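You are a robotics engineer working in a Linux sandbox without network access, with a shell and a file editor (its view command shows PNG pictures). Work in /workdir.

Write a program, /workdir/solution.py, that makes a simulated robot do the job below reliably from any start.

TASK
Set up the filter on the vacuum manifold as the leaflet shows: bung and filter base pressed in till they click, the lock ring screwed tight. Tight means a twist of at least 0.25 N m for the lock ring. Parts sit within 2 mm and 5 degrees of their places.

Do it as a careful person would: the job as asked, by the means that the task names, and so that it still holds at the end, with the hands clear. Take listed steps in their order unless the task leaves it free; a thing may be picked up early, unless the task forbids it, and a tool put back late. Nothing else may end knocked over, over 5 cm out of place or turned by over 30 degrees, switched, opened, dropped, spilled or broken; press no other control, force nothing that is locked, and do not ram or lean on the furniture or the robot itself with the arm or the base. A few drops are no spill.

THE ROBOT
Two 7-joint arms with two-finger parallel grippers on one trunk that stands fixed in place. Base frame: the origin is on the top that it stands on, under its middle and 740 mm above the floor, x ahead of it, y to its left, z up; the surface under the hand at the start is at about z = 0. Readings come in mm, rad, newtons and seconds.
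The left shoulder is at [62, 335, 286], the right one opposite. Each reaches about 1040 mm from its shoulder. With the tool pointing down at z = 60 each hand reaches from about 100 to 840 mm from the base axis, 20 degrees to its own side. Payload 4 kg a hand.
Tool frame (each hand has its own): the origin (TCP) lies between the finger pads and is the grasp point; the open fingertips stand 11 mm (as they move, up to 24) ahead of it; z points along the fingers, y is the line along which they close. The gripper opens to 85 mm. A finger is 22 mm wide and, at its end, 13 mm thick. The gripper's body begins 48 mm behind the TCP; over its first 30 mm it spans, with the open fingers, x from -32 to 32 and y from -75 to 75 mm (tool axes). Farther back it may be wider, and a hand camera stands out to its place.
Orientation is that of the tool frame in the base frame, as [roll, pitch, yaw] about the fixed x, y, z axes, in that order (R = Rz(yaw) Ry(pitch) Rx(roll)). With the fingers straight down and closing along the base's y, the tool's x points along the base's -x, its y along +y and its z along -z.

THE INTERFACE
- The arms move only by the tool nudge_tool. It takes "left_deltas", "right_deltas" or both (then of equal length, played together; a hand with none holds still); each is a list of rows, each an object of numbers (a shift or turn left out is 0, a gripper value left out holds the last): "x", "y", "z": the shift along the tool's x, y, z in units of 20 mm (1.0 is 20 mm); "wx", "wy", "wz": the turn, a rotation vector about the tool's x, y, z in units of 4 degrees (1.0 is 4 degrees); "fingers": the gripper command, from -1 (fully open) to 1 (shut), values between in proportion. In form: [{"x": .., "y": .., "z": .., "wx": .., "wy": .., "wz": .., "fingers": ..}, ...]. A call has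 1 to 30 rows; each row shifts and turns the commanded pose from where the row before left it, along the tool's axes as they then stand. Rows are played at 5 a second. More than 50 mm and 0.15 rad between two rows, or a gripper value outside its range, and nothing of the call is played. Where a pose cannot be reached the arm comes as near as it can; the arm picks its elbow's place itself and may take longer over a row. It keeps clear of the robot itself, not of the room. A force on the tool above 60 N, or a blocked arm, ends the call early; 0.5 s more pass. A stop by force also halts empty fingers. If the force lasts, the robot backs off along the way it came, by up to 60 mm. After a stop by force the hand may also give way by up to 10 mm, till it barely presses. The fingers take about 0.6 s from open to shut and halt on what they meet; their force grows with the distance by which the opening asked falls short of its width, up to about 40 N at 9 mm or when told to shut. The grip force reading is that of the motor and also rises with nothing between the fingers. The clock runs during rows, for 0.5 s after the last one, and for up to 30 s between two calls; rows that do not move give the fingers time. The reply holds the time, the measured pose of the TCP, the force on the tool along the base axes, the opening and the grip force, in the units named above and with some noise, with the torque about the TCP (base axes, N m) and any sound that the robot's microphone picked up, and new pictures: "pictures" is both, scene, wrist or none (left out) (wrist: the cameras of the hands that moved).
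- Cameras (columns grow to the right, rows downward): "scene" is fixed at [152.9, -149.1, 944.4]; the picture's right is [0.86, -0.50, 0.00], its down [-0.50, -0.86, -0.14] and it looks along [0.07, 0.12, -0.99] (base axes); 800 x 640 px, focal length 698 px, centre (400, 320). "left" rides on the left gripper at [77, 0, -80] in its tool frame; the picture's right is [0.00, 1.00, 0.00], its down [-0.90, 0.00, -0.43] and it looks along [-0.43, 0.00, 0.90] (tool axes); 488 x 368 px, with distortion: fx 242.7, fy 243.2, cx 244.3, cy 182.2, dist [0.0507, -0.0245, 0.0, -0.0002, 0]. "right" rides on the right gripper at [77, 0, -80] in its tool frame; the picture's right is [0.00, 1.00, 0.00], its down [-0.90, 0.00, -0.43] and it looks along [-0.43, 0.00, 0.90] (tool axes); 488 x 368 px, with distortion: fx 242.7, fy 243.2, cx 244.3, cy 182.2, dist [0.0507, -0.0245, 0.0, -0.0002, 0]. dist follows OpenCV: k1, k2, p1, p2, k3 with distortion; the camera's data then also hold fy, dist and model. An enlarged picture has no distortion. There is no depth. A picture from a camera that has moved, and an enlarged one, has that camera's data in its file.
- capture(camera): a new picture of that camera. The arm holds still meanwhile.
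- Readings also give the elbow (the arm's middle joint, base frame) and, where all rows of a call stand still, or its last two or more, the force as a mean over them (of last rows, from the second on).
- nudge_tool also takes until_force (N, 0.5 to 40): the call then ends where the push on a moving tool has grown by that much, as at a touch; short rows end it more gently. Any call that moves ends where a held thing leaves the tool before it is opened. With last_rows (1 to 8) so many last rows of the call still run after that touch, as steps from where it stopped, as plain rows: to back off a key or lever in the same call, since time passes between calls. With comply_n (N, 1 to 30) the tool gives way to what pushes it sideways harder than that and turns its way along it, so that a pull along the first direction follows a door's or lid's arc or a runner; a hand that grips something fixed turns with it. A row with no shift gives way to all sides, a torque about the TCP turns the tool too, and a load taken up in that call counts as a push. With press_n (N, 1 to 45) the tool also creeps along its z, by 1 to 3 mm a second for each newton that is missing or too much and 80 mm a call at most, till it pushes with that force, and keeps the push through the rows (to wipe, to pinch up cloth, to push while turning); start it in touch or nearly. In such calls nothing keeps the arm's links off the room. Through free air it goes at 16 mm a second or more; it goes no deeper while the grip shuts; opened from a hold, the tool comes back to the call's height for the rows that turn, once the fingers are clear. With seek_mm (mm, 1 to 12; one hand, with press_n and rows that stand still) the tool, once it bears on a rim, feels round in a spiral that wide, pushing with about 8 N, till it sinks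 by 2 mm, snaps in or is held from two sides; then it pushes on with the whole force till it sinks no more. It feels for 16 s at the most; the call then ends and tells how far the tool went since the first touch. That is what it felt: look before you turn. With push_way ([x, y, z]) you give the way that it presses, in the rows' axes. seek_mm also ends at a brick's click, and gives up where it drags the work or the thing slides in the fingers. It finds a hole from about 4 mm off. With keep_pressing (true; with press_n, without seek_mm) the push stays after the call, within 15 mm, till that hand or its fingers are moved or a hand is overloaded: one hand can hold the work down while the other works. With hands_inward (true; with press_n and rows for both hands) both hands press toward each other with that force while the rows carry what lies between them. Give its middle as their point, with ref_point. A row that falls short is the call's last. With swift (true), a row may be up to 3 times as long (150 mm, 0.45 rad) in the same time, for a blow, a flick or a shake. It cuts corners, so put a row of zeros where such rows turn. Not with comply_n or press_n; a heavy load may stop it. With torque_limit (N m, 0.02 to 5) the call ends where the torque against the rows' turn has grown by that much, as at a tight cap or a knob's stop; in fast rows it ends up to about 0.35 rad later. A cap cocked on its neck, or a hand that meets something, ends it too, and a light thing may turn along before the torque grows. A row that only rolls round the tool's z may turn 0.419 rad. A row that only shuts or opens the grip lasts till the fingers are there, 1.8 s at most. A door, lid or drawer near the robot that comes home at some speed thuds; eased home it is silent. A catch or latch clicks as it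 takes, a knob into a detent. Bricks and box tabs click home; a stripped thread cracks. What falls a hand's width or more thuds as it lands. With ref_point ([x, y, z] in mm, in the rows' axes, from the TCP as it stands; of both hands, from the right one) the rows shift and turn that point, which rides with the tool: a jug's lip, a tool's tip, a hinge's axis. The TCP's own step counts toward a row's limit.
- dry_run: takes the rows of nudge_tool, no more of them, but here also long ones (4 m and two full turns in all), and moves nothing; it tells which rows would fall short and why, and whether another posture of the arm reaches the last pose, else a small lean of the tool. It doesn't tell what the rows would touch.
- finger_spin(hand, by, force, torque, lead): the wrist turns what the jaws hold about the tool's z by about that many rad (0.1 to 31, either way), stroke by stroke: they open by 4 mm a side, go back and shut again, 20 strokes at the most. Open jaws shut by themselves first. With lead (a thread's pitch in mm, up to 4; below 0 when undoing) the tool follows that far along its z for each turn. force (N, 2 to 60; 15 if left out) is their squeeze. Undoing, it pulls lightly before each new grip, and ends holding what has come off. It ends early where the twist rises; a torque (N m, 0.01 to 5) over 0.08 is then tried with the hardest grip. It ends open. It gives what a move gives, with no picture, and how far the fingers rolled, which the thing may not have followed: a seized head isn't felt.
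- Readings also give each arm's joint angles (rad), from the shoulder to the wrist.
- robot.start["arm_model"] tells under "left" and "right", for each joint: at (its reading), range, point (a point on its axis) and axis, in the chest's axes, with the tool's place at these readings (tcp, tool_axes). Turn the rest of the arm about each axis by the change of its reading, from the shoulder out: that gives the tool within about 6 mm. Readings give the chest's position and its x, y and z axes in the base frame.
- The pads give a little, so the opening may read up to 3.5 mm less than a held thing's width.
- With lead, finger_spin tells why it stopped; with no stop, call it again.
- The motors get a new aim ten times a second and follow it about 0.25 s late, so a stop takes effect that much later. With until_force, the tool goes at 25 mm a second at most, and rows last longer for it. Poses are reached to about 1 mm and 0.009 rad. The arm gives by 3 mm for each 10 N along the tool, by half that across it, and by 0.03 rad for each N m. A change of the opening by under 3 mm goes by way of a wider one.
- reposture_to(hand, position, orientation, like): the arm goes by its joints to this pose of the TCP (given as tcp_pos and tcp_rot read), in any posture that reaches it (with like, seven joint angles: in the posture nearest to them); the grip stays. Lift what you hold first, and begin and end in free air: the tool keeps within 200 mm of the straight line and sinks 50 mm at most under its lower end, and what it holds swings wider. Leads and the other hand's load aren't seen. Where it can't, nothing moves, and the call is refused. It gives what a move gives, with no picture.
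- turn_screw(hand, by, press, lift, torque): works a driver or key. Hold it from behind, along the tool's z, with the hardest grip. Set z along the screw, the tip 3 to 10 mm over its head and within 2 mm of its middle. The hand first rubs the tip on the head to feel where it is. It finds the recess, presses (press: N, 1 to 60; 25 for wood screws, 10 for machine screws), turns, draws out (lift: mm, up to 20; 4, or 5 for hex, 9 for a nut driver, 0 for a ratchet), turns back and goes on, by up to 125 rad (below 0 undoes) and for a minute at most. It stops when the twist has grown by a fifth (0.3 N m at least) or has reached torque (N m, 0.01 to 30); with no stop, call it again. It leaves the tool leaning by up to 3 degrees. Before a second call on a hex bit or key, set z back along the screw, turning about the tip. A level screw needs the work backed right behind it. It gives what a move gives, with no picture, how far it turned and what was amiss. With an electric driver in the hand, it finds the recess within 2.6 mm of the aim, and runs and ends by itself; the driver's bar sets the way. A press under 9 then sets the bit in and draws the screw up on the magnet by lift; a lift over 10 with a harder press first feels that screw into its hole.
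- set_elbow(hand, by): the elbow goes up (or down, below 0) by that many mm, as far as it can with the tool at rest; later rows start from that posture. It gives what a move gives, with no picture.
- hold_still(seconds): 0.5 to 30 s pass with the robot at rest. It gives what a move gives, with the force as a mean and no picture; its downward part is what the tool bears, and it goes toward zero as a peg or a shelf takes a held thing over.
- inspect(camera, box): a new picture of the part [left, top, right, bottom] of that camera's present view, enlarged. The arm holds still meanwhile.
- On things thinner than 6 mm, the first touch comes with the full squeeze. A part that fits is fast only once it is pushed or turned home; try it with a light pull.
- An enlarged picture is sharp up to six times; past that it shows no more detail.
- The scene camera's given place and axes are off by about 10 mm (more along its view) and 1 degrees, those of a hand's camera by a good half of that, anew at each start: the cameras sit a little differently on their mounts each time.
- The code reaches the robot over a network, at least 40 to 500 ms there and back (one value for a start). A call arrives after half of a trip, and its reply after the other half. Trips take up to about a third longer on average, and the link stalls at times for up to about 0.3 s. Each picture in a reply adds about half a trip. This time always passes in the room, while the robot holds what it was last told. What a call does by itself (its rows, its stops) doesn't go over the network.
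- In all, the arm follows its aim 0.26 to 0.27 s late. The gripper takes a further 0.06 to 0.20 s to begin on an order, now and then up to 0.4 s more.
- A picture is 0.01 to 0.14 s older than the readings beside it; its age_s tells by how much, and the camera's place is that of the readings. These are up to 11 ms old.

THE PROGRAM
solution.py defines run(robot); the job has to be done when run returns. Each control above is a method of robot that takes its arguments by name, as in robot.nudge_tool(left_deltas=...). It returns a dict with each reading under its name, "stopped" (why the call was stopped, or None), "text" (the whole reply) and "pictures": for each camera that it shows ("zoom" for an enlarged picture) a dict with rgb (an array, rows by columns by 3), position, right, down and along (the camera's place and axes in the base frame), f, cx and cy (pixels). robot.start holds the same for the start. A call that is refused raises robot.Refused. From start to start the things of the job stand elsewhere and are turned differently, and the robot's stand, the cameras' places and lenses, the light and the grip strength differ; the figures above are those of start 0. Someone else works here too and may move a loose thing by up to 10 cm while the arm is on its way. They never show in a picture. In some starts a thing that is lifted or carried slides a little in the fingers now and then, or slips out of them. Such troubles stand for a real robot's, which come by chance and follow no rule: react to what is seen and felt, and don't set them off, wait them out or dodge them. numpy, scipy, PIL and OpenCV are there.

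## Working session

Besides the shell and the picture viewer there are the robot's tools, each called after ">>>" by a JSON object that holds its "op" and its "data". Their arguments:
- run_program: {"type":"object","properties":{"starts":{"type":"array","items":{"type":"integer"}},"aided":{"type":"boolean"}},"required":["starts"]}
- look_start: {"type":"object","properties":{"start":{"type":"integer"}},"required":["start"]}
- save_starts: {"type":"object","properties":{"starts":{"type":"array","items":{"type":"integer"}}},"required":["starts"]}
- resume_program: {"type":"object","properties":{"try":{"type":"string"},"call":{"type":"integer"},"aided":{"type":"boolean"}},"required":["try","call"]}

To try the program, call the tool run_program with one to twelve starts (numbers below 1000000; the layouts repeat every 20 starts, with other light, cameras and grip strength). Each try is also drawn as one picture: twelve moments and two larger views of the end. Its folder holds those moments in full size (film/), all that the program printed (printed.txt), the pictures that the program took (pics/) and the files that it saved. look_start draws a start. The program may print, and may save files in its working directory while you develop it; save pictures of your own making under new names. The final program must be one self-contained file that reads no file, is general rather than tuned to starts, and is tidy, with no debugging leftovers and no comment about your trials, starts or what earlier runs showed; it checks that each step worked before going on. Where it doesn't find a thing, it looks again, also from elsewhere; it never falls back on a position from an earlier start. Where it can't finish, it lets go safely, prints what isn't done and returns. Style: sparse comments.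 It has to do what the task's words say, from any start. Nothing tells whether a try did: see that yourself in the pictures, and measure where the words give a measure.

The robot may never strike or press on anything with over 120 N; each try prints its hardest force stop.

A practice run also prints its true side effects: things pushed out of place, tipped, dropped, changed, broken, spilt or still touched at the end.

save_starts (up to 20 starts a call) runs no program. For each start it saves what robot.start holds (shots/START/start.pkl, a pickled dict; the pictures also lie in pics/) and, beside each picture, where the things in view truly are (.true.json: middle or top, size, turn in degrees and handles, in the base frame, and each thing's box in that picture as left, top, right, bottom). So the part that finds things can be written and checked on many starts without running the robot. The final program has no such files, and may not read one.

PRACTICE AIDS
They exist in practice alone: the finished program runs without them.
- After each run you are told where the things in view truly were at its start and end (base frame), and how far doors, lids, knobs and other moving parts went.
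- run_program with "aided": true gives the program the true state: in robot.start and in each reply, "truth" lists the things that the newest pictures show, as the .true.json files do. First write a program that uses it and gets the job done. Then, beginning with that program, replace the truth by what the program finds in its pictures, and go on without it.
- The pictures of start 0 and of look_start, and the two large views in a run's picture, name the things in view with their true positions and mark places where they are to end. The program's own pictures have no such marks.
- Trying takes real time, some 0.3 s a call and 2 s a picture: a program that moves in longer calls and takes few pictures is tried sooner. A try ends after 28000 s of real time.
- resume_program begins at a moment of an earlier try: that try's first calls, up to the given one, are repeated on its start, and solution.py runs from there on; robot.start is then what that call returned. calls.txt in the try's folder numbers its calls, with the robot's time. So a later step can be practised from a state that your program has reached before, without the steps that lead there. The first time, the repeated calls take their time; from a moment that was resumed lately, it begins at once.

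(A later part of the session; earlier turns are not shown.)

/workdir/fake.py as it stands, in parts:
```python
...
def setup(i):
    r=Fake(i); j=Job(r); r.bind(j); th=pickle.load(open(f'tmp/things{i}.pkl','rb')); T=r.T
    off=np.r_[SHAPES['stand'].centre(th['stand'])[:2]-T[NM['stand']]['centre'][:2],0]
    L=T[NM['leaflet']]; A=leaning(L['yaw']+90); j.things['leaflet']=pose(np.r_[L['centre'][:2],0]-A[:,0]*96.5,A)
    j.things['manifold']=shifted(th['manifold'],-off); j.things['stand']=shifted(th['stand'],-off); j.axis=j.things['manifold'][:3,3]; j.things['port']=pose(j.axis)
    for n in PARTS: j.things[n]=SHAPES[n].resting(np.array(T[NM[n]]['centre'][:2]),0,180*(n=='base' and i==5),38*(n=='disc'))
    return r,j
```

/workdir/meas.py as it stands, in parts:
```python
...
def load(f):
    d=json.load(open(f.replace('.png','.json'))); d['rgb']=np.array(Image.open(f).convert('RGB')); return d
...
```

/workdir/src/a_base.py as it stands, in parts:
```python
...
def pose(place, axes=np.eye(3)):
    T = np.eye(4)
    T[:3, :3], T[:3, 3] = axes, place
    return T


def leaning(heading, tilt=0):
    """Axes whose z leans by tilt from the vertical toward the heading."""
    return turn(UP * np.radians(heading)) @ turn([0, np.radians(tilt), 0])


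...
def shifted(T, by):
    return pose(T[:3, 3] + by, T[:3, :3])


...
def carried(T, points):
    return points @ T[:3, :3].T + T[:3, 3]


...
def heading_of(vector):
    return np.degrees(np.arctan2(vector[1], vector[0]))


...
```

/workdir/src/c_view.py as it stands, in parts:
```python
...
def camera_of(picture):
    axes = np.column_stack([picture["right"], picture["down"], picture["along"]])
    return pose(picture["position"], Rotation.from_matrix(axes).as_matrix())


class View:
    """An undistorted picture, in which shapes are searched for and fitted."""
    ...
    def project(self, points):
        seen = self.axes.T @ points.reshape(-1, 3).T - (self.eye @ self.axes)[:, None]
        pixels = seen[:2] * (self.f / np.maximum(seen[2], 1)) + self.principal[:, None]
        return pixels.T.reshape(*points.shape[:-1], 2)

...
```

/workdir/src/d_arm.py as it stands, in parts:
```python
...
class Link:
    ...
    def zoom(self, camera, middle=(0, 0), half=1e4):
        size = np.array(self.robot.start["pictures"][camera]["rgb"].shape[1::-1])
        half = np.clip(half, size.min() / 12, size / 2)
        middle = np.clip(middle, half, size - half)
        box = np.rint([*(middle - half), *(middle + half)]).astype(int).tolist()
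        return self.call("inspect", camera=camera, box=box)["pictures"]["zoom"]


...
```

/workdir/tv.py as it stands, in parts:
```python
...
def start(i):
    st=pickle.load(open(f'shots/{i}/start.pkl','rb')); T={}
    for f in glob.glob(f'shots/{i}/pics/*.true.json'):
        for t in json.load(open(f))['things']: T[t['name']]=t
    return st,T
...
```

View /workdir/tmp/a.png

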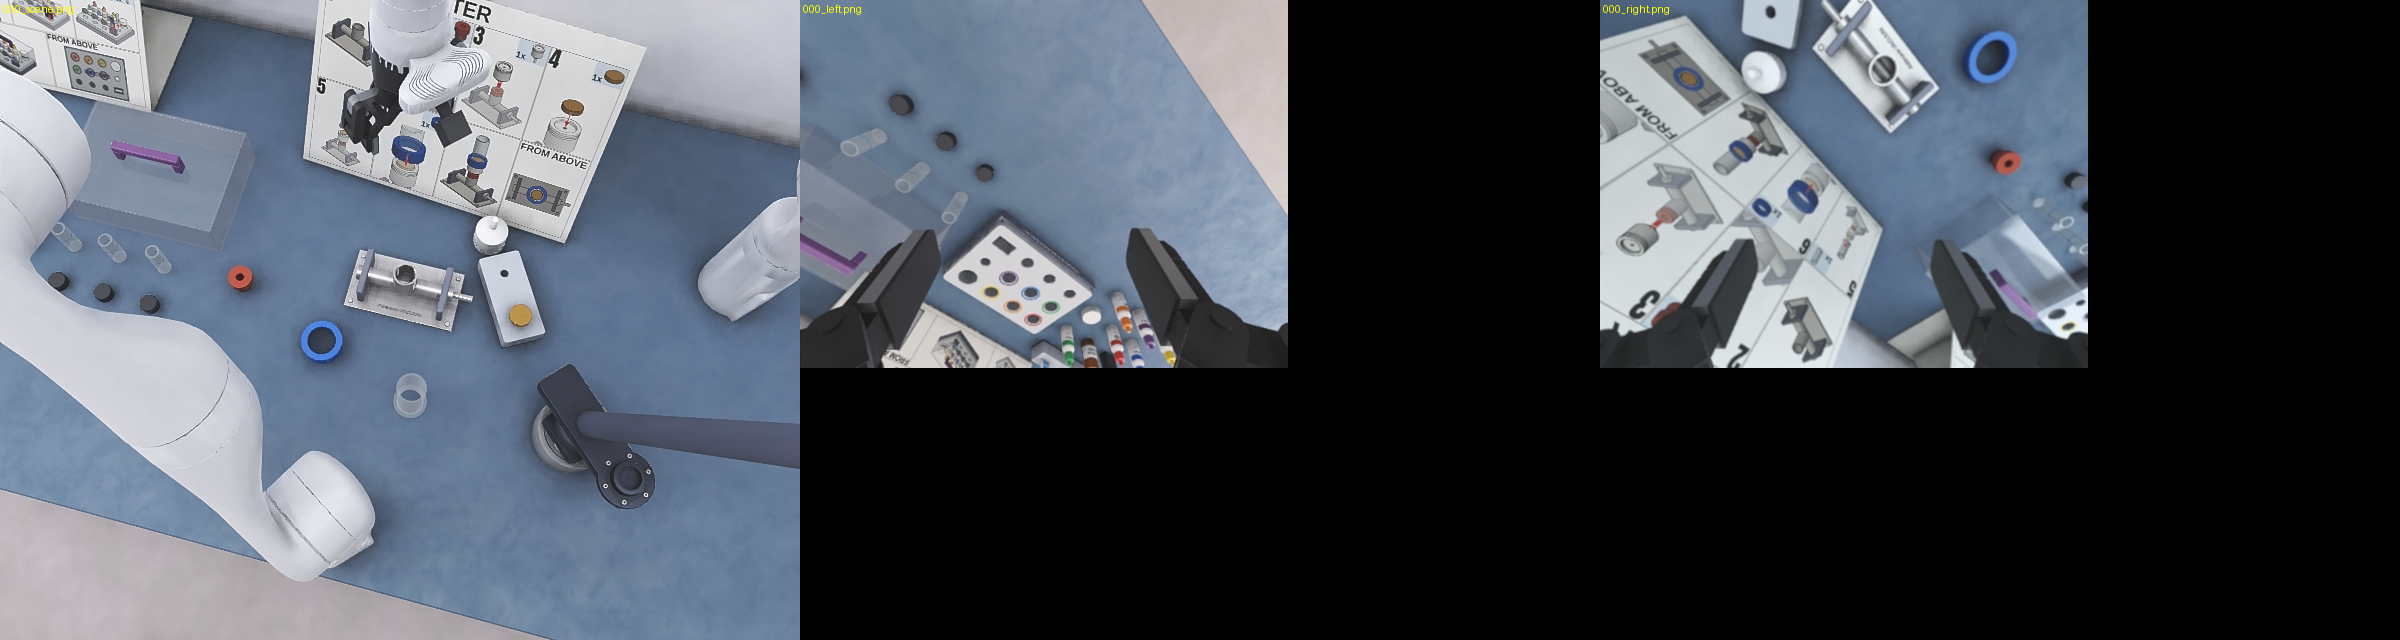

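```bash
cd /workdir && cat > t19.py <<'E'
from fake import *
ims=[]
for i in range(20):
    r,j=setup(i); p=r.start['pictures']['scene']; th=pickle.load(open(f'tmp/things{i}.pkl','rb')); off=th['manifold'][:3,3]-j.axis
    v=View(p,shifted(camera_of(p),-off)); M=j.things['manifold']; n=M[:3,1]*np.sign(M[:3,1]@j.axis); A=pose(j.axis,leaning(heading_of(n)))
    xs,ys=np.arange(600,-400,-4),np.arange(700,-700,-4); P=np.stack(np.broadcast_arrays(xs[:,None],ys[None],0),-1).astype(float)
    u=v.project(carried(A,P)).astype(np.float32); im=cv2.remap(np.ascontiguousarray(p['rgb'][...,::-1]),u[...,0],u[...,1],cv2.INTER_LINEAR)
    px=lambda q:(int((700-q[1])/4),int((600-q[0])/4)); inv=np.linalg.inv(A)
    C=carried(inv@j.things['leaflet'],np.array([[0,-210,0],[193,-210,0],[193,210,0],[0,210,0.]])); cv2.polylines(im,[np.array([px(c) for c in C])],True,(0,0,255))
    for x in (300,400,500): cv2.line(im,(0,px((x,0))[1]),(350,px((x,0))[1]),(0,255,255))
    cv2.circle(im,px(carried(inv,np.zeros(3))),4,(0,255,0),-1); cv2.putText(im,f'{i} h{heading_of(n):.0f} back {C[:,0].max():.0f}',(3,240),0,.5,(255,255,255)); ims.append(im)
cv2.imwrite('tmp/a.png',np.vstack([np.hstack(ims[k:k+5]) for k in range(0,20,5)]))
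E
OMP_NUM_THREADS=1 python3 t19.py
```

```text
(no output)
```

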